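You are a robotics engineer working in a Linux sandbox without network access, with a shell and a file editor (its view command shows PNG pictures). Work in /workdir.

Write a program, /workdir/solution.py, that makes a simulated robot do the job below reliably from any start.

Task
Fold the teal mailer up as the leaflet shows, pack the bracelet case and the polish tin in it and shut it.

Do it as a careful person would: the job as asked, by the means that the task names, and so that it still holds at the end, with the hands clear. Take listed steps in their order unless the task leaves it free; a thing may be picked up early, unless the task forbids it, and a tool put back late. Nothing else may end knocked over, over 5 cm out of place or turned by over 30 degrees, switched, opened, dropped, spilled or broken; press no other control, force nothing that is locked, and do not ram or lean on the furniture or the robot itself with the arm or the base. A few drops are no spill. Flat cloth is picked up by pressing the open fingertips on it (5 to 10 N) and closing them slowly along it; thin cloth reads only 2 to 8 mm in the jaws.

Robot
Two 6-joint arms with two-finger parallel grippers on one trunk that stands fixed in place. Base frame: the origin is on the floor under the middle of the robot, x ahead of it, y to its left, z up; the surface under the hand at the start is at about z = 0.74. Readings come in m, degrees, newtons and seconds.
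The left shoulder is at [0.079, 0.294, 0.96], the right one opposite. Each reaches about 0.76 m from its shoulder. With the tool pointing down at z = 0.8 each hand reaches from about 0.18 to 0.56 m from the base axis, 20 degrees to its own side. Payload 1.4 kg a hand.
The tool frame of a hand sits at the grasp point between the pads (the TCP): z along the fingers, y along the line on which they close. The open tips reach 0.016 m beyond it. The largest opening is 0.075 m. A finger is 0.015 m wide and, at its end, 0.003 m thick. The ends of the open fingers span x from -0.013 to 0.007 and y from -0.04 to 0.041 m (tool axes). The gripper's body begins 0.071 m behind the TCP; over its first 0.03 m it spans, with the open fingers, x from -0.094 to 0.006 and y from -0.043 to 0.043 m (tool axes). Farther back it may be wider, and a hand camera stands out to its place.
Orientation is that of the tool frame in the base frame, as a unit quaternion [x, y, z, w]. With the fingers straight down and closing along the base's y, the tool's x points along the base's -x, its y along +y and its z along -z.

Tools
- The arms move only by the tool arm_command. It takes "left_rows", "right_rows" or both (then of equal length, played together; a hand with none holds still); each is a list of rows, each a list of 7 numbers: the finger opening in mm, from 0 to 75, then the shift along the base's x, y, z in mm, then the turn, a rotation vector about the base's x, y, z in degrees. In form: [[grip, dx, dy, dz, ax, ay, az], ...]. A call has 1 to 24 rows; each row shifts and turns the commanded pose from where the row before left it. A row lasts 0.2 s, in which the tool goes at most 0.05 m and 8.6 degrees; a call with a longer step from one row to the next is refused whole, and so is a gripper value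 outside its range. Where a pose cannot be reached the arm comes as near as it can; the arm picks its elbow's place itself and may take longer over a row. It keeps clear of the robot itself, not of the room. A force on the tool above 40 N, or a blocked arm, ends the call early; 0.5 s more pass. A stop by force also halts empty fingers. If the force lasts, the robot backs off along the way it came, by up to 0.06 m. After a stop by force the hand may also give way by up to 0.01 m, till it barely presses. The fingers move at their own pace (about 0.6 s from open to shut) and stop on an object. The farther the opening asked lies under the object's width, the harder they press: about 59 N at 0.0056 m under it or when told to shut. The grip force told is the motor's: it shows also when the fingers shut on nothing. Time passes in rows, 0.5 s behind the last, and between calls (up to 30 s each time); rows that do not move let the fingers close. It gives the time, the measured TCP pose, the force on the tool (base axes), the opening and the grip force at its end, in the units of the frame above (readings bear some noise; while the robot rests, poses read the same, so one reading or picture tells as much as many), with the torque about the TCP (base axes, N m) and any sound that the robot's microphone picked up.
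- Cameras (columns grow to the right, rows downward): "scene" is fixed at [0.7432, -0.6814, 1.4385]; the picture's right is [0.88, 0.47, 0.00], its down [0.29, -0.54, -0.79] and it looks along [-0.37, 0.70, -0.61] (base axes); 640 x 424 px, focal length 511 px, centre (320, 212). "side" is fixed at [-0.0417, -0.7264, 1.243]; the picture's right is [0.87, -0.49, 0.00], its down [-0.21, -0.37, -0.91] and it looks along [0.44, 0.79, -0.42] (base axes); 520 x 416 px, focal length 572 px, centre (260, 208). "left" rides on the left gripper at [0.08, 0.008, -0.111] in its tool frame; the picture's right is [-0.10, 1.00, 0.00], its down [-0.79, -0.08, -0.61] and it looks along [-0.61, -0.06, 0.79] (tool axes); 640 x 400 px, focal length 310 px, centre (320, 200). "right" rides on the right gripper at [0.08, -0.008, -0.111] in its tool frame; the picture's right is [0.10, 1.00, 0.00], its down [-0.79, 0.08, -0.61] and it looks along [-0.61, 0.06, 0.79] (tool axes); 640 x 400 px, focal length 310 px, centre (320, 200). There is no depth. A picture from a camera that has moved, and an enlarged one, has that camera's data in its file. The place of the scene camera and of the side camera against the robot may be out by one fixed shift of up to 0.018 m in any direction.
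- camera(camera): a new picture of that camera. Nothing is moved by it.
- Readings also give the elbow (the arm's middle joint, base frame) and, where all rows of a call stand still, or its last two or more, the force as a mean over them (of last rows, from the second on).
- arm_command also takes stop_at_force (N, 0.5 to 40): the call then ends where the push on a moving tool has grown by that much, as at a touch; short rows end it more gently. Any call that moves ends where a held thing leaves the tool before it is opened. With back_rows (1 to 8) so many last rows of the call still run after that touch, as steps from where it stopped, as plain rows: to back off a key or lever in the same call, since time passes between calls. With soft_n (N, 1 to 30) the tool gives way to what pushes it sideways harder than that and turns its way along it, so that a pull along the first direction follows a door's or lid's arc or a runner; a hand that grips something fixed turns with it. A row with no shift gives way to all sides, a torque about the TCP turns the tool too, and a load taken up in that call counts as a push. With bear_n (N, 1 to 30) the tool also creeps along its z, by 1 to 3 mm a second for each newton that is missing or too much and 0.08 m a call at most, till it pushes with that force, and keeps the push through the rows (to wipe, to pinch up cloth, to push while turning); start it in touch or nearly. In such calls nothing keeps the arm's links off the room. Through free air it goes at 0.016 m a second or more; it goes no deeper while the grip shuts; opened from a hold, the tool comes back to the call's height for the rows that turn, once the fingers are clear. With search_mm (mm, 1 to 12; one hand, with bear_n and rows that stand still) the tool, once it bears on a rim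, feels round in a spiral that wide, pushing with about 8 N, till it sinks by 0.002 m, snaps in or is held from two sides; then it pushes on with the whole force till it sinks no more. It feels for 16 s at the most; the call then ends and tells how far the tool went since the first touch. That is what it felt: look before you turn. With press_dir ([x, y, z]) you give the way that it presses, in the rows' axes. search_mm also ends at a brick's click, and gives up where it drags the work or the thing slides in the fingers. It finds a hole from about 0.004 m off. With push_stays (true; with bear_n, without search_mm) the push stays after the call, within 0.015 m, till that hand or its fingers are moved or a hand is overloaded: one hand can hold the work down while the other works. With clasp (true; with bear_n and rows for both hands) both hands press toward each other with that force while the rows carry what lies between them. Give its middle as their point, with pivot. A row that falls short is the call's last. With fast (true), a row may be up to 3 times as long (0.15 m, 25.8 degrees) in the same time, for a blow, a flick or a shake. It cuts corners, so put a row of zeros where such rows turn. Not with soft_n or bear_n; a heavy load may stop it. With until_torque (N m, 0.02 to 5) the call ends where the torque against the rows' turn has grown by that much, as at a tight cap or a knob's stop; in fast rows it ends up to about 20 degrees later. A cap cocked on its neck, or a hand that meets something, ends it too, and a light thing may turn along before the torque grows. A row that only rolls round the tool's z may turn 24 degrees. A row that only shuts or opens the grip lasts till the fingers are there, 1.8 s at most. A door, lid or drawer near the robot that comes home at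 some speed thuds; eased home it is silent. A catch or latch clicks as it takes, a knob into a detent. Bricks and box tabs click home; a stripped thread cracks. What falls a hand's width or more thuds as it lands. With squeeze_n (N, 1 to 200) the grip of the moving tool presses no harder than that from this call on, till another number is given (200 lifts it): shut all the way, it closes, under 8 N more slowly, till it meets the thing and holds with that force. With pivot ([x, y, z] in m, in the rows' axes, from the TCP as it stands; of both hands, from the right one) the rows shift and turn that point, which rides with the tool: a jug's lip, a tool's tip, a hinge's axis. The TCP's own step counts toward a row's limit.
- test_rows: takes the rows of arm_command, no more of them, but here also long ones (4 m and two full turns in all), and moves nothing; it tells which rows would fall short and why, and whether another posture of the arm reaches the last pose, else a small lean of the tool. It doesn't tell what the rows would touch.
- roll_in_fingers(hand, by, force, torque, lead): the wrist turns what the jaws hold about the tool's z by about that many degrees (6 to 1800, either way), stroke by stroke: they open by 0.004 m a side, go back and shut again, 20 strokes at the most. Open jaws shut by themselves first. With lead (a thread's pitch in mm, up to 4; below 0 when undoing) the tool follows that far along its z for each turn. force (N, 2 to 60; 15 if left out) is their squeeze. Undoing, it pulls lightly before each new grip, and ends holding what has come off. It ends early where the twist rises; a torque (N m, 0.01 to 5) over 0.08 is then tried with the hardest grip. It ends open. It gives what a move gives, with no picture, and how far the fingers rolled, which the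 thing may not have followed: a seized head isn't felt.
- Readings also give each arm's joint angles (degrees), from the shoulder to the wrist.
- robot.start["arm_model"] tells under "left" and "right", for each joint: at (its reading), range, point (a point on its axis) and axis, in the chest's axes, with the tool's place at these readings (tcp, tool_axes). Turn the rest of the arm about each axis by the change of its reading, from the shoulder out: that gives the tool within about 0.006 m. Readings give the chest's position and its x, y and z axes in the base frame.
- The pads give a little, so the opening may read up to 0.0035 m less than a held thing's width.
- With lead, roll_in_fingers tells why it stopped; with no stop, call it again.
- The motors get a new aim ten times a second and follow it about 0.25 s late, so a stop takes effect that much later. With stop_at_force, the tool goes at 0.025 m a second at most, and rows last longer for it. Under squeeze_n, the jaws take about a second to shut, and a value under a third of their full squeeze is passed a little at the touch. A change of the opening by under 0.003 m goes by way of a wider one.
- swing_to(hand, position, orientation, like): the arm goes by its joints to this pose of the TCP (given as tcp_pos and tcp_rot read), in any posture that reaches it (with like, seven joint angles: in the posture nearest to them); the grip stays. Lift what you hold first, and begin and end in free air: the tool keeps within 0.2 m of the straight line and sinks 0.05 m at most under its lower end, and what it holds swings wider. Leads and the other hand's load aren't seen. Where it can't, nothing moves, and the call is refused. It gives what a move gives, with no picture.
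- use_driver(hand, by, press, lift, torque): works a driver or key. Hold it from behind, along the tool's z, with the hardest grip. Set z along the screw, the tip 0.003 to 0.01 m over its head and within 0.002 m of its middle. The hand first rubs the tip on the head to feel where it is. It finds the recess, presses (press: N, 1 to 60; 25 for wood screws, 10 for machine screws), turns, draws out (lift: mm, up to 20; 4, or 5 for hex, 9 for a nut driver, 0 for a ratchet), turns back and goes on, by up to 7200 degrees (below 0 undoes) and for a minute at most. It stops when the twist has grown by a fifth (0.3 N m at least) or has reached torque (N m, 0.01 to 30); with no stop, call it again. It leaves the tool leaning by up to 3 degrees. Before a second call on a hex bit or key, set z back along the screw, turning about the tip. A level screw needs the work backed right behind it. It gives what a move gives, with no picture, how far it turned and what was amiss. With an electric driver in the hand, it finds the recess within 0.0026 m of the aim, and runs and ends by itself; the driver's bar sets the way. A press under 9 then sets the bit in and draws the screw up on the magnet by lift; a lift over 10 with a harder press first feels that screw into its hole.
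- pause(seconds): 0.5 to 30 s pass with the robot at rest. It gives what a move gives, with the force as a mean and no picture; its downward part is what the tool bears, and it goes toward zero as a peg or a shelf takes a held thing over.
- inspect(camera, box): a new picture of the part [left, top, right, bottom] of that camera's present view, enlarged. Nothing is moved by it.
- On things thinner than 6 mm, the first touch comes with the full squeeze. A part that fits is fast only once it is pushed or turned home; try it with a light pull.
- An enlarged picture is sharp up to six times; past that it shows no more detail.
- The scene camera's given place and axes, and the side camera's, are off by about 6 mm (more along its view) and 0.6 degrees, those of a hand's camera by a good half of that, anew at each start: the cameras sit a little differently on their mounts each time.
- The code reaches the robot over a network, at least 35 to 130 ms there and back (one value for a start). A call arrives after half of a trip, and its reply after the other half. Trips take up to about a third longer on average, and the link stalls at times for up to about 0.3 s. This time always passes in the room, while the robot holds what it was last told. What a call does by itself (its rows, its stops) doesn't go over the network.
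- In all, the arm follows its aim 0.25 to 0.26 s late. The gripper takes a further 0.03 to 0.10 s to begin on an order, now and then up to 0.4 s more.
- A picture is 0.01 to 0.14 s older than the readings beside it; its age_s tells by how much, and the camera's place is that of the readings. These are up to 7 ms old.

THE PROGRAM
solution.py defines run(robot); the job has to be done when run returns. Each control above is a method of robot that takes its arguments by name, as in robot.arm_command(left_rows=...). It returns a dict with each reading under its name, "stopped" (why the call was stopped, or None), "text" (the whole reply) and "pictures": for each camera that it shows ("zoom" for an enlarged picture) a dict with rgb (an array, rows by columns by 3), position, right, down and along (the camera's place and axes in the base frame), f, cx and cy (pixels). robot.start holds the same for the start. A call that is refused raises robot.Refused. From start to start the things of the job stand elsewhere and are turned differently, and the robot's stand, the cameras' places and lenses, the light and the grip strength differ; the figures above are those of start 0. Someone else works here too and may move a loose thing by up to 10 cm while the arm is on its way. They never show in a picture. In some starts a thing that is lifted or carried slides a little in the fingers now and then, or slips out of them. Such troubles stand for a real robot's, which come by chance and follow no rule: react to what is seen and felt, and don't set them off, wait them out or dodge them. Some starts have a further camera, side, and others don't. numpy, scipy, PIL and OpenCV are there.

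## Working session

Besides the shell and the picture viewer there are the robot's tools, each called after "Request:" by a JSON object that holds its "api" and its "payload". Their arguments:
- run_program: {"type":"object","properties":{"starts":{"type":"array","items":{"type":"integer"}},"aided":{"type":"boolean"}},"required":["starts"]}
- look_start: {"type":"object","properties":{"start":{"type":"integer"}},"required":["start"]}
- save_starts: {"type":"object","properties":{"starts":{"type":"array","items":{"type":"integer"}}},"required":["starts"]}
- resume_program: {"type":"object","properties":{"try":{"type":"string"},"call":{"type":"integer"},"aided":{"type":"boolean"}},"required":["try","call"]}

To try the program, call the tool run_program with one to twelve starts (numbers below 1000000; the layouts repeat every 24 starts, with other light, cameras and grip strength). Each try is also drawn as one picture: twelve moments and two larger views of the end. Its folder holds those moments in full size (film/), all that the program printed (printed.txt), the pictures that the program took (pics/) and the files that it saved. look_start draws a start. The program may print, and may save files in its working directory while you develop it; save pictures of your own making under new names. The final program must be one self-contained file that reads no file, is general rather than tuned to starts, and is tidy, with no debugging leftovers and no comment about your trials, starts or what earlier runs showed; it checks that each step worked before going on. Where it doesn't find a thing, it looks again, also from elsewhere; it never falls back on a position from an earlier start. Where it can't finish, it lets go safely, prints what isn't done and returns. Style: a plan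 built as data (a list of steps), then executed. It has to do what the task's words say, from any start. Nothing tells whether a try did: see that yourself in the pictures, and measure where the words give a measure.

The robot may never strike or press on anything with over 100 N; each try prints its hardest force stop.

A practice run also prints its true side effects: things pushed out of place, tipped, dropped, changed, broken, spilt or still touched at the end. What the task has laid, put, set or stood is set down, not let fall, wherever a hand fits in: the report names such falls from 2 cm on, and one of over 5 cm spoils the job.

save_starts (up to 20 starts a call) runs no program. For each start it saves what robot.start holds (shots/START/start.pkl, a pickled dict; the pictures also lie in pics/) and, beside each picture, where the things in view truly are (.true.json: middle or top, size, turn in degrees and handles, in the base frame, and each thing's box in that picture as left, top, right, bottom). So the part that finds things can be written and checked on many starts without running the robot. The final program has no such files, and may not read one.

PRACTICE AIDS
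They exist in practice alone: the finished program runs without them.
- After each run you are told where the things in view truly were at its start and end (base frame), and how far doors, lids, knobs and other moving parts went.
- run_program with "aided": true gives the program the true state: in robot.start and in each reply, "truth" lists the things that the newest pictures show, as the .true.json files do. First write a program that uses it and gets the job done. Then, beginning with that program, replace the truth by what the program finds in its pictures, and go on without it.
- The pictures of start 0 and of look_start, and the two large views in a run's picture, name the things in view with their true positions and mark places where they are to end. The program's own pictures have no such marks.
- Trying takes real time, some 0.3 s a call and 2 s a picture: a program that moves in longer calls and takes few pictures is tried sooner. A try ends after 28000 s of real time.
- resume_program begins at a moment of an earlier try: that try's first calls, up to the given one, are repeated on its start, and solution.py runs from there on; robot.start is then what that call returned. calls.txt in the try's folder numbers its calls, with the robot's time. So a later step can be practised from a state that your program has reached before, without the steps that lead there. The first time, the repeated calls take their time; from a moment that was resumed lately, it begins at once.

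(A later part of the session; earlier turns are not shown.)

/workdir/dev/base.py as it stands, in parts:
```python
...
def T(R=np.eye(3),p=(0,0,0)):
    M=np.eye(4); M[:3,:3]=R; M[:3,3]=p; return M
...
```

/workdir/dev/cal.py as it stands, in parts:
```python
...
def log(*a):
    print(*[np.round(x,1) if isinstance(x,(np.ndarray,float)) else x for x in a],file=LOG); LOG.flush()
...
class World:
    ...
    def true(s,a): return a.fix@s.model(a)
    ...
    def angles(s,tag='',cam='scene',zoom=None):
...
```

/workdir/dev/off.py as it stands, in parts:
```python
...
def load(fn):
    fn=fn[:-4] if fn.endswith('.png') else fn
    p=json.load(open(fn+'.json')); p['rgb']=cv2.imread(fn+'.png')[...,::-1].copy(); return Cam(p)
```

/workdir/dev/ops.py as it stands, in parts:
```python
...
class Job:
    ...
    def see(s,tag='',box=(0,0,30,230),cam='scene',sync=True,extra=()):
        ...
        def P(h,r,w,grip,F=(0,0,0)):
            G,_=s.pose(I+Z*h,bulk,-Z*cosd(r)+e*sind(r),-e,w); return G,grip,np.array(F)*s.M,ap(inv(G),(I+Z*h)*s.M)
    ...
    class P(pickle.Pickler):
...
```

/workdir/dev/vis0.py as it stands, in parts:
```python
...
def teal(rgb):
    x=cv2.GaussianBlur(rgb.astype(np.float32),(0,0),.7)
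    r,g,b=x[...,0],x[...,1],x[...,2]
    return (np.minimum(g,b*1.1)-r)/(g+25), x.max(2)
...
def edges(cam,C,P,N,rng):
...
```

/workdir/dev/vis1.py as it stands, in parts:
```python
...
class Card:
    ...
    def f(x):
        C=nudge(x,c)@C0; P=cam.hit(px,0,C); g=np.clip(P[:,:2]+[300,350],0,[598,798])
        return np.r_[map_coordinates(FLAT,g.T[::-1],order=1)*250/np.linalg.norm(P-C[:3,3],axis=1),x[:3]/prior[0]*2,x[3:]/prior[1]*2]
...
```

View /workdir/pics/m.png

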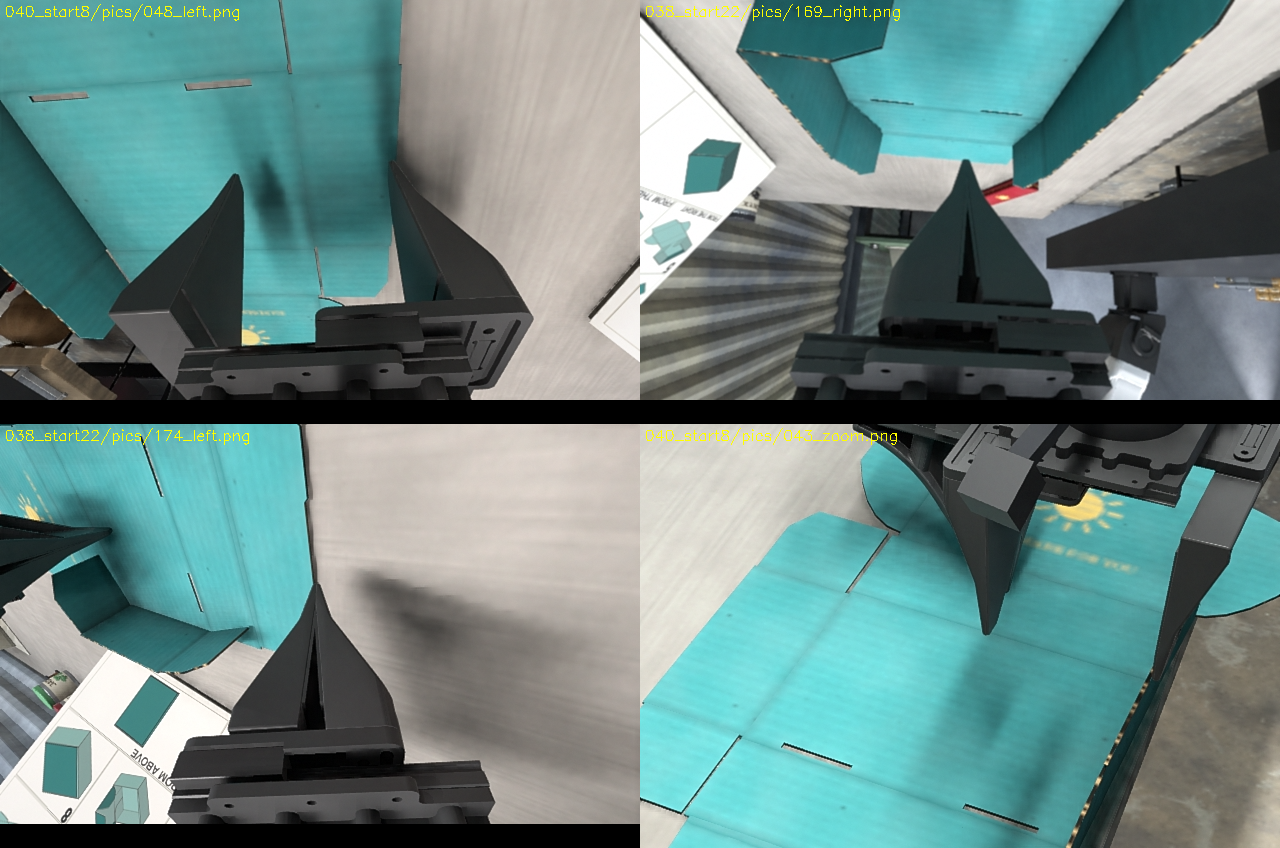

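```bash
cd /workdir; cat runs/*/printed.txt | grep '^  \[' | sed 's/^  \[[0-9]*\] //; s/[0-9.-]\+/N/g' | cut -c1-260 | sort | uniq -c | sort -rn | head -20; python3 - <<'P'
import json,pickle,numpy as np
for k in range(24):
    t=json.load(open(f'shots/{k}/pics/000_scene.true.json'))['things']; D={x['name']:x for x in t}; st=pickle.load(open(f'shots/{k}/start.pkl','rb'))
    m=D['teal mailer']; f=lambda n:(np.int32(np.array(D[n]['centre'][:2])*1000).tolist(),D[n]['yaw']) if n in D else None
    print(k,m['foot_top_z'][0],f('teal mailer'),f('bracelet case'),f('polish tin'),np.int32(np.array(st['pictures']['scene']['position'])*1000),'side' in st['pictures'])
P
sed -n 1,12p runs/040_start8/calls.txt | cut -c1-200
```

```text
     30 stops so far: N, the hardest at N N
     15 right hand out of reach, approached as far as the arm can: row N (row N: the arm would meet the other arm; short by N m and N degrees)
      5 stopped in row N (left hand): the force on the tool passed its limit at N N (the readings are from after the stop); the commanded pose is now the measured one
      5 right hand out of reach, approached as far as the arm can: row N (row N: the arm would meet the robot's body; short by N m and N degrees)
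      4 left hand out of reach, approached as far as the arm can: row N (row N: the arm can't take that pose from this posture; short by N m and N degrees)
      3 stopped in row N (right hand): the force on the tool passed its limit at N N (the readings are from after the stop); the commanded pose is now the measured one
      3 right hand out of reach, approached as far as the arm can: row N (row N: the arm can't take that pose from this posture; short by N m and N degrees)
      2 right hand out of reach, approached as far as the arm can: row N (row N: joint N at its end (N is at the shoulder); short by N m and N degrees)
      1 stops so far: N, the hardest at N N | stopped in row N (right hand): the force on the tool passed its limit at N N (the readings are from after the stop); the commanded pose is now the measured one
      1 stopped in row N (left hand): the held thing left the tool; the commanded pose is now the measured one
      1 left hand out of reach, approached as far as the arm can: row N (row N: the arm can't take that pose from this posture; short by N m and N degrees) | stopped in row N (left hand): the force on the tool passed its limit at N N (the readings are from afte
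0 0.74 ([433, 14], 171.0) ([419, 403], 59.0) ([448, -279], -34.0) [ 743 -681 1438] True
1 0.74 ([475, -143], 146.0) ([651, 157], -69.0) ([382, -392], 131.0) [ -173 -1275  1806] True
2 0.74 ([498, 6], 172.0) ([462, 305], 80.0) ([323, -316], -149.0) [ -178 -1231  1781] True
3 0.74 ([488, -144], 168.0) ([516, 311], -57.0) ([368, -356], -71.0) [ 363 -644 1594] True
4 0.74 ([482, 81], 165.0) ([533, 311], -148.0) ([366, -295], 25.0) [-221 -330 1363] True
5 0.74 ([370, 46], -3.0) ([614, 385], 66.0) ([549, -308], 100.0) [  76 -415 1677] True
6 0.74 ([503, 14], 158.0) ([576, 343], 15.0) ([442, -440], -177.0) [ 317 -566 1688] True
7 0.74 ([482, -27], 160.0) ([528, 293], -37.0) ([570, -374], -124.0) [  33 -386 1672] True
8 0.74 ([421, 46], 167.0) ([548, 357], -2.0) ([363, -313], 94.0) [ 208  748 1344] True
9 0.74 ([504, -74], 18.0) ([656, 294], 42.0) ([496, -424], -58.0) [ 361 -812 1460] True
10 0.74 ([444, 77], -164.0) ([458, 427], -10.0) ([344, -245], -66.0) [  52 -954 1522] True
11 0.74 ([440, 57], 152.0) ([532, 421], 91.0) ([422, -312], -91.0) [  162 -1119  2111] True
12 0.74 ([465, -106], -22.0) ([559, 333], -121.0) ([396, -386], -83.0) [ 658  972 1642] True
13 0.74 ([457, 171], 147.0) ([523, 462], -21.0) ([417, -217], -151.0) [ 694 -485 1454] True
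14 0.74 ([472, 66], -159.0) ([441, 301], 9.0) ([437, -324], -73.0) [ 314 -966 1670] True
15 0.74 ([464, -172], 0.0) ([431, 302], -16.0) ([495, -390], -136.0) [ -28  438 1607] True
16 0.74 ([415, 28], 149.0) ([403, 366], -160.0) ([492, -329], 142.0) [ 832 -616 1407] True
17 0.74 ([461, -88], 179.0) ([386, 277], -88.0) ([333, -488], -179.0) [  158 -1135  1692] True
18 0.74 ([340, 120], 167.0) ([352, 353], 166.0) ([365, -271], -178.0) [ 700 -422 1484] True
19 0.74 ([336, -18], 28.0) ([529, 441], -48.0) ([295, -328], 140.0) [ 158 -971 1681] True
20 0.74 ([469, 75], 174.0) ([567, 364], 168.0) ([384, -290], 31.0) [ 376  743 1561] True
21 0.74 ([383, -30], -144.0) ([354, 333], -7.0) ([476, -294], 5.0) [ 288 -646 1555] True
22 0.74 ([390, -61], -179.0) ([285, 264], -115.0) ([242, -418], 7.0) [ 141 1026 1506] True
23 0.74 ([421, -35], 151.0) ([535, 297], -132.0) ([511, -408], 36.0) [ 713 -730 1416] True
1 0.1 s inspect
2 0.3 s inspect
3 2.8 s arm_command
4 3.0 s camera
5 3.3 s camera
6 6.5 s arm_command
7 7.8 s arm_command
8 9.4 s arm_command
9 10.4 s arm_command
10 11.5 s arm_command
11 12.9 s arm_command
12 14.1 s arm_command
```

```bash
mkdir -p /workdir/src; cd /workdir/src; cat > a_geom.py <<'P'
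"""Fold the teal mailer, pack the bracelet case and the polish tin, and shut it.

Lengths are in mm and angles in degrees. The mailer's own frame lies in the middle of its floor:
N points to the side nearer the robot, V towards the lid and Z up.
"""
import cv2
import numpy as np
from scipy.optimize import least_squares
from scipy.spatial.transform import Rotation

N, V, Z = np.eye(3)
TABLE = 740.0
HALF_CARD = 0.8
TIP = np.array([0.0, 0.0, 16.0])


# ---------------------------------------------------------------- geometry

def sind(a):
    return np.sin(np.radians(a))


def cosd(a):
    return np.cos(np.radians(a))


def unit(v):
    v = np.asarray(v, float)
    return v / (np.linalg.norm(v, axis=-1, keepdims=True) + 1e-12)


def rot(vector):
    return cv2.Rodrigues(np.radians(np.asarray(vector, float)))[0]


def rotvec(R):
    return np.degrees(Rotation.from_matrix(R).as_rotvec())


def frame(R=np.eye(3), p=(0, 0, 0)):
    M = np.eye(4)
    M[:3, :3], M[:3, 3] = R, p
    return M


def inv(M):
    return frame(M[:3, :3].T, -M[:3, :3].T @ M[:3, 3])


def apply(M, points):
    return np.asarray(points, float) @ M[:3, :3].T + M[:3, 3]


def about(centre, vector, shift=0):
    """The motion that turns by a rotation vector about a point and then shifts."""
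    R, centre = rot(vector), np.asarray(centre, float)
    return frame(R, centre - R @ centre + shift)


def steps(first, last, size):
    return np.linspace(first, last, int(abs(last - first) / size) + 2)


def hand(at, bulk, along=-Z, side=None, opening=0):
    """Tool pose with the fingertips at a point, pointing along a direction, the wrist's bulk towards another.

    With a side, it is the pad of the finger on that side that lies at the point.
    """
    z = unit(along)
    x = unit(np.dot(bulk, z) * z - bulk)
    R = np.array([x, np.cross(z, x), z]).T
    pad = 0 if side is None else np.sign(R[:, 1] @ side) * opening / 2
    return frame(R, np.asarray(at, float) - R @ (TIP + [0, pad, 0]))


def lean(towards, angle):
    """Direction of fingers that point down and, by an angle, towards a level direction."""
    return np.asarray(towards) * sind(angle) - Z * cosd(angle)


P
cat > b_robot.py <<'P'
# ---------------------------------------------------------------- the robot

class Trouble(Exception):
    """A step could not be done."""


class Bump(Trouble):
    """A move was stopped by force."""


class Arm:
    JOINTS = [0, 1, 3, 4, 5, 6]
    STIFFNESS = np.array([70, 70, 70, 35, 10, 10.0])

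    def __init__(self, name, start):
        model = start['arm_model'][name]
        chest = frame(np.array(start['chest axes']).T, np.array(start['chest position']) * 1000)
        self.name = name
        self.zero = np.array(model['at'])[self.JOINTS]
        self.points = apply(chest, np.array(model['point'])[self.JOINTS] * 1000)
        self.axes = unit(np.array(model['axis'])[self.JOINTS] @ chest[:3, :3].T)
        self.read(start)
        self.home, self.command, self.grip = self.pose.copy(), self.pose.copy(), 75.0
        self.lens_shift = np.zeros(3)

    def read(self, reply):
        def get(key):
            return np.array(reply[f'{self.name}_{key}'])
        self.pose = frame(Rotation.from_quat(get('tcp_rot')).as_matrix(), get('tcp_pos') * 1000)
        self.joints = get('joint angles')[self.JOINTS]
        self.force, self.torque = get('wrist_force'), get('wrist_torque')
        self.width, self.squeeze = float(get('width')) * 1000, float(get('grasp_force'))

    def chain(self, joints):
        """Tool pose, joint axes and points on them at these joint angles."""
        M, axes, points = np.eye(4), [], []
        for axis, point, turn in zip(self.axes, self.points, joints - self.zero):
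            axes.append(M[:3, :3] @ axis)
            points.append(apply(M, point))
            M = M @ about(point, axis * turn)
        return M @ self.home, np.array(axes), np.array(points)

    def solve(self, goal, joints):
        """Joint angles for a tool pose, and whether they reach it."""
        for _ in range(30):
            M, axes, points = self.chain(joints)
            error = np.r_[goal[:3, 3] - M[:3, 3], 200 * cv2.Rodrigues(goal[:3, :3] @ M[:3, :3].T)[0].ravel()]
            if np.abs(error).max() < 0.05:
                break
            J = np.c_[np.cross(axes, M[:3, 3] - points), 200 * axes].T
            step = np.degrees(np.linalg.solve(J.T @ J + 25 * np.eye(6), J.T @ error))
            joints = joints + step * min(1, 25 / np.abs(step).max())
        return joints, np.abs(error).max() < 1


class Link:
    """Calls to the robot; keeps the arms' readings and commanded poses."""

    def __init__(self, robot):
        self.robot = robot
        self.arms = {name: Arm(name, robot.start) for name in ('left', 'right')}
        self.text = ''

    def call(self, control, **arguments):
        reply = getattr(self.robot, control)(**arguments)
        if 'left_tcp_pos' in reply:
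            self.text = reply['text']
            for arm in self.arms.values():
                arm.read(reply)
        return reply

    def picture(self, camera, box=None):
        if box is None:
            reply = self.call('camera', camera=camera)
        else:
            reply = self.call('inspect', camera=camera, box=[int(b) for b in box])
        return View(next(iter(reply['pictures'].values())))

    def follow(self, ways, step=35, turn=8, **options):
        """Lead each arm through its list of (commanded pose, opening)."""
        paths = {arm: self.divide(arm, way, step, turn) for arm, way in ways.items()}
        length = max(map(len, paths.values()))
        for first in range(0, length, 24):
            count = min(24, length - first)
            parts = {arm: (path + path[-1:] * length)[first:first + count] for arm, path in paths.items()}
            for _ in range(3):
                if self.play(parts, step, turn, options):
                    break
                parts = {arm: self.remainder(arm, part) for arm, part in parts.items()}

    @staticmethod
    def distance(A, B, step, turn):
        return max(np.linalg.norm(B[:3, 3] - A[:3, 3]) / step, np.linalg.norm(rotvec(B[:3, :3] @ A[:3, :3].T)) / turn)

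    def divide(self, arm, way, step, turn):
        path, last, grip = [], arm.command, arm.grip
        for pose, opening in way:
            count = int(self.distance(last, pose, step, turn)) + 1
            spin, shift = rotvec(pose[:3, :3] @ last[:3, :3].T), pose[:3, 3] - last[:3, 3]
            for s in np.arange(1, count + 1) / count:
                path.append((about(last[:3, 3], s * spin, s * shift) @ last, grip + s * (opening - grip)))
            last, grip = pose, opening
        return path

    def remainder(self, arm, part):
        return part[int(np.argmin([self.distance(arm.command, pose, 1, 0.3) for pose, _ in part])):]

    def play(self, parts, step, turn, options):
        """One call; False if it ended early without a bump."""
        rows = {}
        for arm, part in parts.items():
            if self.distance(arm.command, part[0][0], step, turn) > 1.01:
                self.follow({arm: part[:1]}, step, turn, **options)
        count = max(map(len, parts.values()))
        for arm, part in parts.items():
            poses = [arm.command] + [pose for pose, _ in part + part[-1:] * count]
            rows[arm.name + '_rows'] = [
                [float(x) for x in (np.clip(grip, 0, 75), *(B[:3, 3] - A[:3, 3]), *rotvec(B[:3, :3] @ A[:3, :3].T))]
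                for A, B, (_, grip) in zip(poses, poses[1:], (part + part[-1:] * count)[:count])]
        stopped = self.call('arm_command', **rows, **options)['stopped']
        for arm, part in parts.items():
            arm.command, arm.grip = part[-1]
            if stopped or f'{arm.name} hand out of reach' in self.text and self.distance(arm.command, arm.pose, 12, 5) > 1:
                arm.command = arm.pose.copy()
        if stopped and 'left the tool' not in stopped:
            raise Bump(stopped)
        return not stopped


P
cat > c_card.py <<'P'
# ---------------------------------------------------------------- pictures and the mailer's shape

def sample(image, pixels):
    flat = pixels.reshape(-1, 2).astype(np.float32)
    grid = np.r_[flat, np.zeros((-len(flat) % 1000 or 1000, 2), np.float32)].reshape(-1, 1000, 2)
    values = cv2.remap(image, grid[..., 0], grid[..., 1], cv2.INTER_LINEAR, borderValue=0)
    return values.reshape(-1, *image.shape[2:])[:len(flat)].reshape(pixels.shape[:-1] + image.shape[2:])


class View:
    def __init__(self, picture):
        U, _, W = np.linalg.svd(np.array([picture['right'], picture['down'], picture['along']], float).T)
        self.pose = frame(U @ W, np.array(picture['position']) * 1000)
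        self.focal, self.centre = picture['f'], np.array([picture['cx'], picture['cy']]) - 0.5
        self.rgb = cv2.GaussianBlur(picture['rgb'].astype(np.float32), (0, 0), 0.7)
        self.size = np.array(self.rgb.shape[1::-1])
        red, green, blue = self.rgb.transpose(2, 0, 1)
        self.teal = (np.minimum(green, 1.1 * blue) - red) / (green + 25)

    def project(self, points):
        local = apply(inv(self.pose), points)
        return self.centre + self.focal * local[..., :2] / np.maximum(local[..., 2:], 1)

    def depth(self, points):
        return apply(inv(self.pose), points)[..., 2]

    def rays(self, pixels):
        pixels = np.asarray(pixels, float)
        local = np.concatenate([(pixels - self.centre) / self.focal, np.ones(pixels.shape[:-1] + (1,))], -1)
        return local @ self.pose[:3, :3].T

    def on_level(self, pixels, z):
        rays = self.rays(pixels)
        return self.pose[:3, 3] + rays * (z - self.pose[2, 3]) / np.minimum(rays[..., 2:], -1e-6)

    def hide(self, hulls):
        """Mark the pixels that convex clouds of points may cover."""
        self.hidden = np.zeros(self.teal.shape, np.uint8)
        for points in hulls:
            points = points[self.depth(points) > 15]
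            if len(points) > 2:
                cv2.fillConvexPoly(self.hidden, cv2.convexHull(np.int32(self.project(points).clip(-9999, 9999))), 1)
        self.hidden = cv2.dilate(self.hidden, np.ones((7, 7), np.uint8)).astype(np.float32)

    def evidence(self, pixels, normals, outer, offsets):
        """How much it looks like the rim of a teal panel at each offset along each normal (0 to 1)."""
        if not hasattr(self, 'tensor'):
            logs = np.log(self.rgb + 12)
            gx, gy = (cv2.Sobel(logs, cv2.CV_32F, *d, scale=1 / 8) for d in ((1, 0), (0, 1)))
            self.tensor = cv2.GaussianBlur(np.dstack([(gx * gx).mean(2), (gx * gy).mean(2), (gy * gy).mean(2)]), (0, 0), 0.8)
        line, step = pixels[:, None] + offsets[:, None] * normals[:, None], normals[:, None]
        xx, xy, yy = sample(self.tensor, line).transpose(2, 0, 1)
        nx, ny = normals.T[..., None]
        across = np.maximum(xx * nx * nx + 2 * xy * nx * ny + yy * ny * ny, 0)
        strength = np.sqrt(across) * (across / (xx + yy + 1e-6)) ** 3
        inside = np.clip((sample(self.teal, line - 3.5 * step) - 0.1) / 0.08, 0, 1)
        outside = np.clip((0.18 - sample(self.teal, line + 4 * step)) / 0.08, 0, 1)
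        peaks = strength * (strength >= cv2.dilate(strength, np.ones((1, 3), np.uint8)))
        return np.clip((peaks - 0.012) / 0.03, 0, 1) * inside * np.where(outer[:, None], outside, 0.8)

    def rim(self, pixels, normals):
        """Offsets along the normals at which the colour from inside has half given way."""
        offsets = np.arange(-4, 3.1, 0.25)
        colours = np.log(sample(self.rgb, pixels[:, None] + offsets[:, None] * normals[:, None]) + 12)
        change = np.linalg.norm(colours - colours[:, :3].mean(1, keepdims=True), axis=2)
        return offsets[(change > 0.5 * change.max(1, keepdims=True)).argmax(1)] - 0.125


def panels():
    """Name: (parent, point on the hinge, its axis, outline), all in the flat blank."""
    def across(half):
        return half + [(-n, v) for n, v in half[::-1]]
    table = {
        'floor': (None, None, None, across([(86, -64.5), (86, 64.5)])),
        'front wall': ('floor', -64.5 * V, -N, across([(85, -121.7), (85, -64.5)])),
        'wall top': ('front wall', -121.7 * V, -N, across([(83.5, -126.4), (83.5, -121.7)])),
        'inner wall': ('wall top', -126.4 * V, -N, across([(81.5, -182.6), (83.4, -126.4)])),
        'back wall': ('floor', 64.5 * V, N, across([(85, 64.5), (85, 121.4)])),
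        'lid': ('back wall', 121.4 * V, N, across([(82.3, 121.4), (82.3, 243.5)])),
        'flap': ('lid', 243.5 * V, N, across([(79, 243.5), (67.5, 292.5)]))}
    side = np.array([(86, -62.2), (143, -62.2), (143, 62.2), (86, 62.2)])
    ear = np.array([(87.6, 62.2), (141.6, 62.2), (141.6, 103), (131.7, 121.9), (87.6, 121.9)])
    wing = np.array([(82.3, 125.8), (93.5, 128.4), (102, 133.6), (110.7, 141.8), (118.4, 152.4), (126.8, 166.1),
                     (134, 182), (134, 218.4), (82.3, 238.9)])
    for which, s in (('near', 1), ('far', -1)):
        table[which + ' side'] = ('floor', 86 * s * N, -s * V, side * [s, 1])
        table[which + ' front ear'] = (which + ' side', -62.2 * V, -N, ear * [s, -1])
        table[which + ' back ear'] = (which + ' side', 62.2 * V, N, ear * [s, 1])
        table[which + ' wing'] = ('lid', 82.3 * s * N, -s * V, wing * [s, 1])
    return table


PANELS = panels()
CREASES = list(PANELS)[1:]


class Card:
    """Points along the rims of the panels and of the slots, and which of them a camera can see."""

    def __init__(self):
        self.borders, lines = [], []
        for index, (_, _, _, outline) in enumerate(PANELS.values()):
            outline, border = np.array(outline, float), []
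            for a, b in zip(outline, np.roll(outline, -1, 0)):
                normal = unit([b[1] - a[1], a[0] - b[0]])
                normal *= np.sign(normal @ (a - outline.mean(0)))
                border.append([*normal, -normal @ a])
                lines.append((index, a, b, normal, False))
            self.borders.append(np.array(border))
        for s in (1, -1):
            lines.append((0, np.array([33.0 * s, -59.3]), np.array([64.0 * s, -59.3]), np.array([0, -1.0]), True))
        rows = [(*(a + (b - a) * (i + 0.5) / count), 0, *normal, 0, index, line, slot)
                for line, (index, a, b, normal, slot) in enumerate(lines)
                for count in [int(np.linalg.norm(b - a) / 3.5)] if count > 1 for i in range(count)]
        rows = np.array([r for r in rows if not (r[1] < -182 and 30 < abs(r[0]) < 67)])
        self.points, self.normals = rows[:, :3], rows[:, 3:6]
        self.panel, self.line, self.slot = rows[:, 6].astype(int), rows[:, 7].astype(int), rows[:, 8] > 0
        self.carries = np.array([[self.hangs_on(panel, crease) for panel in PANELS] for crease in CREASES])

    def hangs_on(self, panel, crease):
        return panel is not None and (panel == crease or self.hangs_on(PANELS[panel][0], crease))

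    @staticmethod
    def frames(place, angles):
        frames = {'floor': place}
        for name, angle in zip(CREASES, angles):
            parent, point, axis, _ = PANELS[name]
            frames[name] = frames[parent] @ about(point, axis * angle)
        return np.array(list(frames.values()))

    def first_hit(self, frames, eye, rays):
        depths = []
        for M, border in zip(frames, self.borders):
            origin, local = apply(inv(M), eye), rays @ M[:3, :3]
            t = (np.sign(origin[2]) * HALF_CARD - origin[2]) / np.where(abs(local[:, 2]) < 1e-9, 1e-9, local[:, 2])
            spots = origin + t[:, None] * local
            depths.append(np.where((t > 0) & ((spots[:, :2] @ border[:, :2].T + border[:, 2]).max(1) < 0), t, np.inf))
        return np.min(depths, 0), np.argmin(depths, 0)

    def rims(self, view, frames):
        """The rim points that should show as edges: index, place, pixel, normal there, and if the room lies beyond."""
        M, eye = frames[self.panel], view.pose[:3, 3]
        up = M[:, :3, 2]
        X = np.einsum('nij,nj->ni', M[:, :3, :3], self.points) + M[:, :3, 3]
        X += up * HALF_CARD * np.sign(np.sum(up * (eye - X), 1, keepdims=True))
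        out = np.einsum('nij,nj->ni', M[:, :3, :3], self.normals)
        pixels, depth = view.project(X), view.depth(X)
        tangent = view.project(X + np.cross(out, up)) - pixels
        normals = unit(tangent[:, ::-1] * [1, -1])
        normals *= np.sign(np.sum((view.project(X + out) - pixels) * normals, 1, keepdims=True))
        (_, inner), (beyond, other), (farther, _) = (
            self.first_hit(frames, eye, view.rays(pixels + d * normals)) for d in (-4, 2.5, 6))
        bent = abs(np.sum(up * frames[other, :3, 2], 1)) < 0.85
        edge = np.isinf(beyond) | (beyond > depth - 5) & (bent | (beyond > depth + 12))
        edge |= self.slot & (other == 0) & (view.focal > 1.1 * depth)
        shown = (depth > 30) & ((pixels > 6) & (pixels < view.size - 7)).all(1) & (sample(view.hidden, pixels) < 0.5)
        index = np.flatnonzero(shown & edge & (inner == self.panel))
        return index, X[index], pixels[index], normals[index], (np.isinf(beyond) & np.isinf(farther))[index]


CARD = Card()


def box(xs, ys, zs):
    return np.array([(x, y, z) for x in xs for y in ys for z in zs], float)


def gripper_hulls(width):
    hulls = [box((-94, 14), (-64, 64), (-56, -105))]
    for s in (1, -1):
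        def ring(back, thick, z):
            return box((7, back), (s * (width / 2 - 1), s * (width / 2 + thick)), (z,))
        hulls += [np.r_[ring(-7, 4, 17), ring(-30, 8, -10)], np.r_[ring(-30, 8, -10), ring(-94, 26, -56)]]
    return hulls


P
cat > d_track.py <<'P'
# ---------------------------------------------------------------- where everything is

class Tracker:
    """One Kalman estimate of the joints' offsets, the cameras' errors, the mailer's place and its creases."""
    PARTS = {'left': [2.5] * 6, 'right': [2.5] * 6,
             'left slack': [0.25] * 3 + [1.2] * 3, 'right slack': [0.25] * 3 + [1.2] * 3,
             'scene': [0.5] * 3 + [9] * 3, 'side': [0.5] * 3 + [9] * 3,
             'place': [2, 25, 25], 'creases': [0.01] * len(CREASES)}

    def __init__(self, link):
        self.link = link
        ends = np.cumsum([len(sigmas) for sigmas in self.PARTS.values()])
        self.at = {name: np.arange(end - len(sigmas), end) for (name, sigmas), end in zip(self.PARTS.items(), ends)}
        self.at.update({name: self.at['creases'][i:i + 1] for i, name in enumerate(CREASES)})
        self.x = np.zeros(ends[-1])
        self.P = np.diag(np.concatenate(list(self.PARTS.values())) ** 2.0)
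        self.pivot = {name: np.zeros(3) for name in link.arms}
        self.mirror = np.eye(4)
        self.random = np.random.default_rng(0)

    def __getitem__(self, name):
        values = self.x[self.at[name]]
        return values if len(values) > 1 else float(values[0])

    def sigma(self, name):
        return float(np.sqrt(np.diag(self.P)[self.at[name]].max()))

    def expect(self, name, value, sigma):
        at = self.at[name]
        self.x[at] = value
        self.P[at, :] = self.P[:, at] = 0
        self.P[at, at] = np.square(sigma)

    def loosen(self, name, sigma):
        self.P[self.at[name], self.at[name]] += np.square(sigma)

    def place(self, values=None):
        """The mailer's frame in the base frame; it is left-handed if the lid lies to the robot's left."""
        yaw, x, y = self['place'] if values is None else values
        return frame(rot(yaw * Z), (x, y, TABLE + HALF_CARD)) @ np.diag([-1, -self.mirror[1, 1], 1, 1])

    def slack(self, arm):
        values = self[arm.name + ' slack']
        return about(self.pivot[arm.name], values[:3], values[3:])

    def tool(self, arm):
        """Where the tool truly is, in the base frame."""
        true, read = arm.chain(arm.joints + self[arm.name])[0], arm.chain(arm.joints)[0]
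        return self.slack(arm) @ true @ inv(read) @ arm.pose

    def command(self, arm, goal, force=None, contact=TIP):
        """The pose to command so that the tool truly gets to a goal, bearing a force at a point of its own."""
        goal = inv(self.slack(arm)) @ goal
        joints, _ = arm.solve(goal, arm.joints + self[arm.name])
        true, axes, points = arm.chain(joints)
        if force is not None:
            give = np.cross(axes, apply(true, contact) - points) @ force / 1000 / arm.STIFFNESS
            for i in (5, 4, 3):
                goal = about(points[i], -np.degrees(give[i]) * axes[i]) @ goal
            goal = frame(p=-give[:3] @ np.cross(axes[:3], points[3] - points[:3]) - 0.3 * force) @ goal
        return arm.chain(joints - self[arm.name])[0] @ inv(true) @ goal

    def aim_view(self, view, camera):
        """Put a picture's camera where it is believed to be; list the state's screws that move it."""
        if camera not in self.link.arms:
            centre, values = view.given[:3, 3], self[camera]
            view.pose = about(centre, values[:3], values[3:]) @ view.given
            return self.free_screws(camera, centre)
        arm = self.link.arms[camera]
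        view.pose = self.tool(arm) @ frame(p=arm.lens_shift) @ inv(arm.pose) @ view.given
        _, axes, points = arm.chain(arm.joints + self[camera])
        return list(zip(self.at[camera], axes, points)) + self.free_screws(camera + ' slack', self.pivot[camera])

    def free_screws(self, name, centre):
        return list(zip(self.at[name], [*np.eye(3)] * 2, [centre] * 3 + [None] * 3))

    def robot_hulls(self, camera):
        hulls = []
        for arm in self.link.arms.values():
            parts = gripper_hulls(arm.width)
            if arm.name != camera:
                parts += [box((-135, -5), (-40, 40), (-100, -230)), box((0, 100), (-22, 22), (-90, -140))]
                joints, cube = arm.chain(arm.joints + self[arm.name])[2], box(*[(-38, 38)] * 3)
                hulls += [np.r_[a + cube, b + cube] for a, b in zip(joints[1:4], joints[2:5])]
            hulls += [apply(self.tool(arm), part) for part in parts]
        return hulls

    def linearise(self, view, camera):
        """The visible rim points, and how far each moves along its normal with each part of the state."""
        screws = self.aim_view(view, camera)
        view.hide(self.robot_hulls(camera))
        place = self.place()
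        frames = CARD.frames(place, self['creases'])
        index, X, pixels, normals, outer = CARD.rims(view, frames)
        slope = np.stack([np.sum((view.project(X + 0.1 * d) - pixels) * normals, 1) * 10 for d in np.eye(3)], 1)

        def column(axis, point):
            return slope @ axis if point is None else np.radians(np.sum(slope * np.cross(axis, X - point), 1))
        J = np.zeros((len(index), len(self.x)))
        for i, axis, point in screws:
            J[:, i] = -column(axis, point)
        for i, axis, point in zip(self.at['place'], (Z, N, V), (place[:3, 3], None, None)):
            J[:, i] = column(axis, point)
        for k, name in enumerate(CREASES):
            M, (_, point, axis, _) = frames[k + 1], PANELS[name]
            turn = column(M[:3, :3] @ axis * self.mirror[1, 1], apply(M, point))
            J[:, self.at[name][0]] = turn * CARD.carries[k, CARD.panel[index]]
        return index, pixels, normals, outer, J

    def search(self, view, pixels, normals, outer, A, start, spread):
        """Cross-entropy search for the whitened state that lays the rims on the picture's edges."""
        _, sizes, basis = np.linalg.svd(A, full_matrices=False)
        basis = basis[sizes * spread > 0.4 * np.sqrt(min(len(A), 30))]
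        if not len(basis):
            return start
        effect, origin = A @ basis.T, basis @ start
        reach = int(np.clip(3.2 * spread * np.linalg.norm(effect, axis=1).max(), 8, 110))
        found = view.evidence(pixels, normals, outer, np.arange(-reach, reach + 1.0)).astype(np.float32)
        levels = np.array([cv2.GaussianBlur(cv2.dilate(found, np.ones((1, 2 * w + 1), np.uint8)), (4 * w + 1, 1), 0.7 * w)
                           for w in (1, 2, 4, 8, 16)])
        levels[..., [0, -1]] = 0
        mean, cov, rows = np.zeros(len(basis)), np.eye(len(basis)) * spread ** 2, np.arange(len(A))
        for _ in range(12):
            tries = self.random.multivariate_normal(mean, cov, 500)
            offsets = tries @ effect.T
            level = np.clip(np.log2(0.3 * offsets.std(0) + 1e-3), 0, 4).round().astype(int)
            hits = levels[level, rows, np.clip(offsets.round().astype(int) + reach, 0, 2 * reach)]
            best = tries[np.argsort(0.5 * np.sum((origin + tries) ** 2, 1) - 0.35 * hits.sum(1))[:45]]
            mean, cov = best.mean(0), 0.75 * np.atleast_2d(np.cov(best.T)) + 0.25 * cov
        return start + mean @ basis

    def update(self, view, camera):
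        """Fit the mailer's rims to a picture. A poor fit is dropped. Returns the share of the rims that were found."""
        view.given = view.pose
        if camera in self.link.arms:
            self.expect(camera + ' slack', 0, self.PARTS[camera + ' slack'])
            self.loosen(camera, 0.08)
            self.pivot[camera] = apply(self.tool(self.link.arms[camera]), TIP)
        values, vectors = np.linalg.eigh(self.P)
        root, prior, state = vectors * np.sqrt(values.clip(0)), self.x.copy(), np.zeros(len(self.x))
        for spread in (1.3, 0.4, 0, 0, 0):
            index, pixels, normals, outer, J = self.linearise(view, camera)
            if len(index) < 25:
                self.x = prior
                return 0.0
            A = J @ root
            if spread:
                state = self.search(view, pixels, normals, outer, A, state, spread)
            else:
                offsets = np.arange(-5, 5.1)
                found = view.evidence(pixels, normals, outer, offsets) * np.exp(-offsets ** 2 / 30)
                error = offsets[found.argmax(1)]
                error = error + view.rim(pixels + error[:, None] * normals, normals)
                good, line = (found.max(1) > 0.25) & (abs(error) < 3.5), CARD.line[index]
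                count = np.bincount(line, good)
                good &= ((count >= 3) & (count > 0.45 * np.bincount(line)))[line]
                blur = 0.25 + 0.3 * np.linalg.norm(J[:, self.at['place'][1:]], axis=1)
                weight = good / (0.5 + count[line] * blur ** 2 / 3) / (1 + (error / 1.5) ** 2)
                information = np.eye(len(state)) + A.T @ (A * weight[:, None])
                state = np.linalg.solve(information, A.T @ (weight * (error + A @ state)))
            self.x = prior + root @ state
        share = float(np.mean(good & (abs(error) < 2)))
        if share < 0.45 or good.sum() < 20:
            self.x = prior
            return 0.0
        self.P = root @ np.linalg.solve(information, root.T)
        return share

    def find_lens(self, arm):
        """Shift a hand's camera on its mount so that it sees the open fingertips where they are."""
        view = self.link.picture(arm.name, (200, 115, 440, 215))
        view.pose = mount = inv(arm.pose) @ view.pose
        tips, seen = [np.array([5.5, s * (arm.width / 2 + 1.3), 15.6]) for s in (-1, 1)], []
        for tip in tips:
            left, top = np.maximum(np.int32(view.project(tip)) - 70, 0)
            window = view.rgb[top:top + 170, left:left + 140].max(2)
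            dark = np.uint8(window < np.percentile(window, (5, 60)).mean())
            _, labels, stats, _ = cv2.connectedComponentsWithStats(dark)
            finger = labels == 1 + stats[1:, 4].argmax()
            row = np.flatnonzero(finger.any(1))[0]
            seen.append([left + np.nonzero(finger[row:row + 3])[1].mean(), top + row - 0.5])

        def errors(shift):
            view.pose = frame(p=shift) @ mount
            return np.r_[(view.project(tips) - seen).ravel(), shift / 4]
        fit = least_squares(errors, np.zeros(3))
        good = np.abs(fit.fun[:4]).max() < 4 and np.abs(fit.x).max() < 11
        if good:
            arm.lens_shift = fit.x
        return good

    def find_blank(self, view, camera):
        """Look for the flat blank anywhere on the table."""
        view.given = view.pose
        self.aim_view(view, camera)
        view.hide(self.robot_hulls(camera))
        cell, corner = 4.0, np.array([-50.0, -700.0])
        grid = np.dstack([*(corner + cell * np.mgrid[:260, :350].transpose(1, 2, 0)).transpose(2, 0, 1), np.full((260, 350), TABLE)])
        pixels = view.project(grid)
        known = sample(1 - view.hidden, pixels) * (view.depth(grid) > 50)
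        seen = np.float32(known * np.clip((sample(view.teal, pixels) - 0.13) / 0.05, -1, 1))
        best = (-np.inf,)
        for mirror in (1, -1):
            for yaw in range(-48, 49, 3):
                shape = np.zeros((165, 165), np.uint8)
                for _, _, _, outline in PANELS.values():
                    corners = np.array(outline) * [-1, -mirror] @ rot(yaw * Z)[:2, :2].T / cell + 82
                    cv2.fillPoly(shape, [np.int32(corners[:, ::-1] * 8)], 1, shift=3)
                pattern = np.float32(2.0 * shape - cv2.dilate(shape, np.ones((13, 13), np.uint8)))
                _, score, _, (j, i) = cv2.minMaxLoc(cv2.matchTemplate(seen, pattern, cv2.TM_CCORR) / np.abs(pattern).sum())
                best = max(best, (score, mirror, yaw, *(corner + cell * (np.array([i, j]) + 82))))
        return best


P
cat > /workdir/dev/t3.py <<'P'
import json,pickle,time,sys
for f in('a_geom','b_robot','c_card','d_track'): exec(open('/workdir/src/'+f+'.py').read())
np.set_printoptions(precision=1,suppress=True,linewidth=200)
class R: pass
for k in range(24):
    r=R(); r.start=pickle.load(open(f'/workdir/shots/{k}/start.pkl','rb')); t=Tracker(Link(r))
    m=[x for x in json.load(open(f'/workdir/shots/{k}/pics/000_scene.true.json'))['things'] if x['name']=='teal mailer'][0]
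    tr=np.array([(m['yaw']+90)%180-90,m['centre'][0]*1000,m['centre'][1]*1000]); t0=time.time()
    best=t.find_blank(View(r.start['pictures']['scene']),'scene'); t.mirror[1,1]=best[1]; t.expect('place',best[2:],[2,20,20]); out=[]
    for c in('scene','side','left','right'):
        if c in r.start['pictures']: out+=[c,round(t.update(View(r.start['pictures'][c]),c),2),t['place']-tr]
    print(k,round(best[0],2),best[1],abs(m['yaw'])>90,*out,round(time.time()-t0,1))
P
python3 /workdir/dev/t3.py
```

```text
0 0.94 1 True scene 0.92 [ -0.6  11.2 -12.9] side 0.84 [ -0.   10.6 -16.1] left 0.94 [ 0.1  4.1 -8.5] right 0.87 [ 0.1  9.7 -4.8] 1.3
1 0.83 1 True scene 0.91 [  1.1 -26.7   7. ] side 0.89 [  0.8 -17.5   2.7] left 1.0 [  0.6 -12.5   1.1] right 0.88 [ 0.5 -9.3  0.7] 1.1
2 0.85 1 True scene 0.94 [0.1 1.2 1.8] side 0.73 [ 0.1 -2.6 -2.3] left 0.89 [ 0.1 -1.  -2.2] right 0.93 [0.  0.1 0. ] 1.2
3 0.81 1 True scene 0.91 [  0.4   0.5 -15. ] side 0.94 [ 0.2  3.  -8.5] left 0.97 [ 0.3  0.2 -6.5] right 0.92 [ 0.2  1.2 -4.7] 1.1
4 0.74 1 True scene 0.9 [0.3 5.9 2.7] side 0.0 [0.3 5.9 2.7] left 0.9 [ 0.2  8.1 -2.6] right 0.94 [ 0.1  4.1 -2.5] 1.3
5 0.9 -1 False scene 0.96 [  0.6  -2.3 -10.2] side 0.69 [ 0.4 -2.3 -5.3] left 0.95 [ 0.4 -3.2 -3.2] right 0.98 [ 0.5 -2.  -1.9] 1.2
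6 0.65 1 True scene 0.95 [-1.5 -4.4 -4.8] side 0.84 [-0.8 -1.5  3.2] left 0.95 [-0.8 -0.9  1.9] right 0.93 [-0.9  3.5 -0.5] 1.3
7 0.83 1 True scene 0.9 [ 0.8  2.6 11.5] side 0.85 [0.4 3.1 4.3] left 0.94 [0.5 6.3 1.2] right 0.89 [0.5 6.8 1.4] 1.3
8 0.8 1 True scene 0.94 [-0.6  1.1 -3.9] side 0.94 [-0.4  3.9 -5.4] left 0.94 [-0.3 -1.6 -5.1] right 0.94 [-0.3  3.4 -3.4] 1.1
9 0.72 -1 False scene 0.94 [ 0.4 -5.7 -1.1] side 0.6 [ 0.3 -5.7  3.5] left 0.93 [0.1 1.8 1.3] right 0.9 [0.1 2.1 2.5] 1.0
10 0.92 1 True scene 0.92 [-0.5 22.8 -0.1] side 0.57 [-0.4 15.9  4. ] left 0.92 [-0.3  6.4  2.7] right 0.9 [-0.2  8.4  3. ] 1.2
11 0.68 1 True scene 0.95 [ -0.6 -10.8 -10.3] side 0.9 [-0.3 -9.4 -5.2] left 0.94 [-0.3 -9.3 -4.8] right 0.94 [-0.4 -6.8 -3.1] 1.3
12 0.93 -1 False scene 0.95 [-0.2 -0.3 -1. ] side 0.48 [-0.5 -1.3  1.7] left 0.88 [-0.4  7.   3. ] right 0.96 [-0.4  5.1  2.3] 1.2
13 0.95 1 True scene 0.95 [-0.1  2.2 -6.8] side 0.54 [-0.4  4.9 -2.4] left 0.86 [-0.5  2.9 -0.2] right 0.95 [-0.5 -1.4 -3.8] 1.2
14 0.94 1 True scene 0.95 [ 0.  10.9 -3.4] side 0.8 [-0.  12.4 -1.8] left 0.92 [ 0.2  5.8 -2.4] right 0.92 [ 0.1  7.6 -0.2] 1.2
15 0.89 -1 False scene 0.95 [-0.7 18.5  5.1] side 0.71 [-0.4 18.7  3.9] left 0.96 [-0.5 15.8  3. ] right 0.94 [-0.7  9.1  3.8] 1.2
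16 0.88 1 True scene 0.95 [-0.1 -4.5  7.4] side 0.72 [-0.3 -1.5  5.9] left 0.94 [-0.3  9.4  4.7] right 0.87 [-0.4  4.7  2.3] 1.2
17 0.66 1 True scene 0.95 [ 0.3 -8.4  6.8] side 0.46 [-0.1 -0.4 13.7] left 0.93 [-0.4 10.4  5.9] right 0.9 [-0.5 12.5  4.3] 1.6
18 0.92 1 True scene 0.93 [-0.2  9.1 -8.4] side 0.85 [-0.1  9.1 -9.5] left 0.93 [ 0.1  0.4 -5. ] right 0.93 [ 0.1  1.8 -4. ] 1.5
19 0.75 -1 False scene 0.93 [-0.1  2.8  5.5] side 0.8 [-0.2  4.7 -0.5] left 0.92 [-0.2  5.   1.1] right 0.95 [-0.3 -1.2 -3.7] 1.2
20 0.81 1 True scene 0.94 [ -0.2 -17.9  -2.3] side 0.94 [ 0.3 -9.6 -6.5] left 0.91 [ 0.2 -4.9 -7.6] right 0.91 [ 0.3 -1.1 -5.8] 1.3
21 0.38 1 True scene 0.95 [ -0.4 -14.3 -12.1] side 0.94 [ -0.4 -11.   -6. ] left 0.91 [-0.4 -8.9 -7.2] right 0.88 [-0.3 -4.6 -3.2] 1.2
22 0.83 1 True scene 0.96 [-0.  15.7 -3.1] side 0.55 [-0.4  7.4  4. ] left 0.89 [-0.5  9.9  1. ] right 0.92 [-0.6  5.2  0.1] 1.4
23 0.95 1 True scene 0.94 [ 0.1 -9.  -1.6] side 0.81 [ 0.1 -6.3 -4.2] left 0.92 [-0.1 -1.1 -1.3] right 0.92 [-0.1 -1.7 -0.8] 1.2
```

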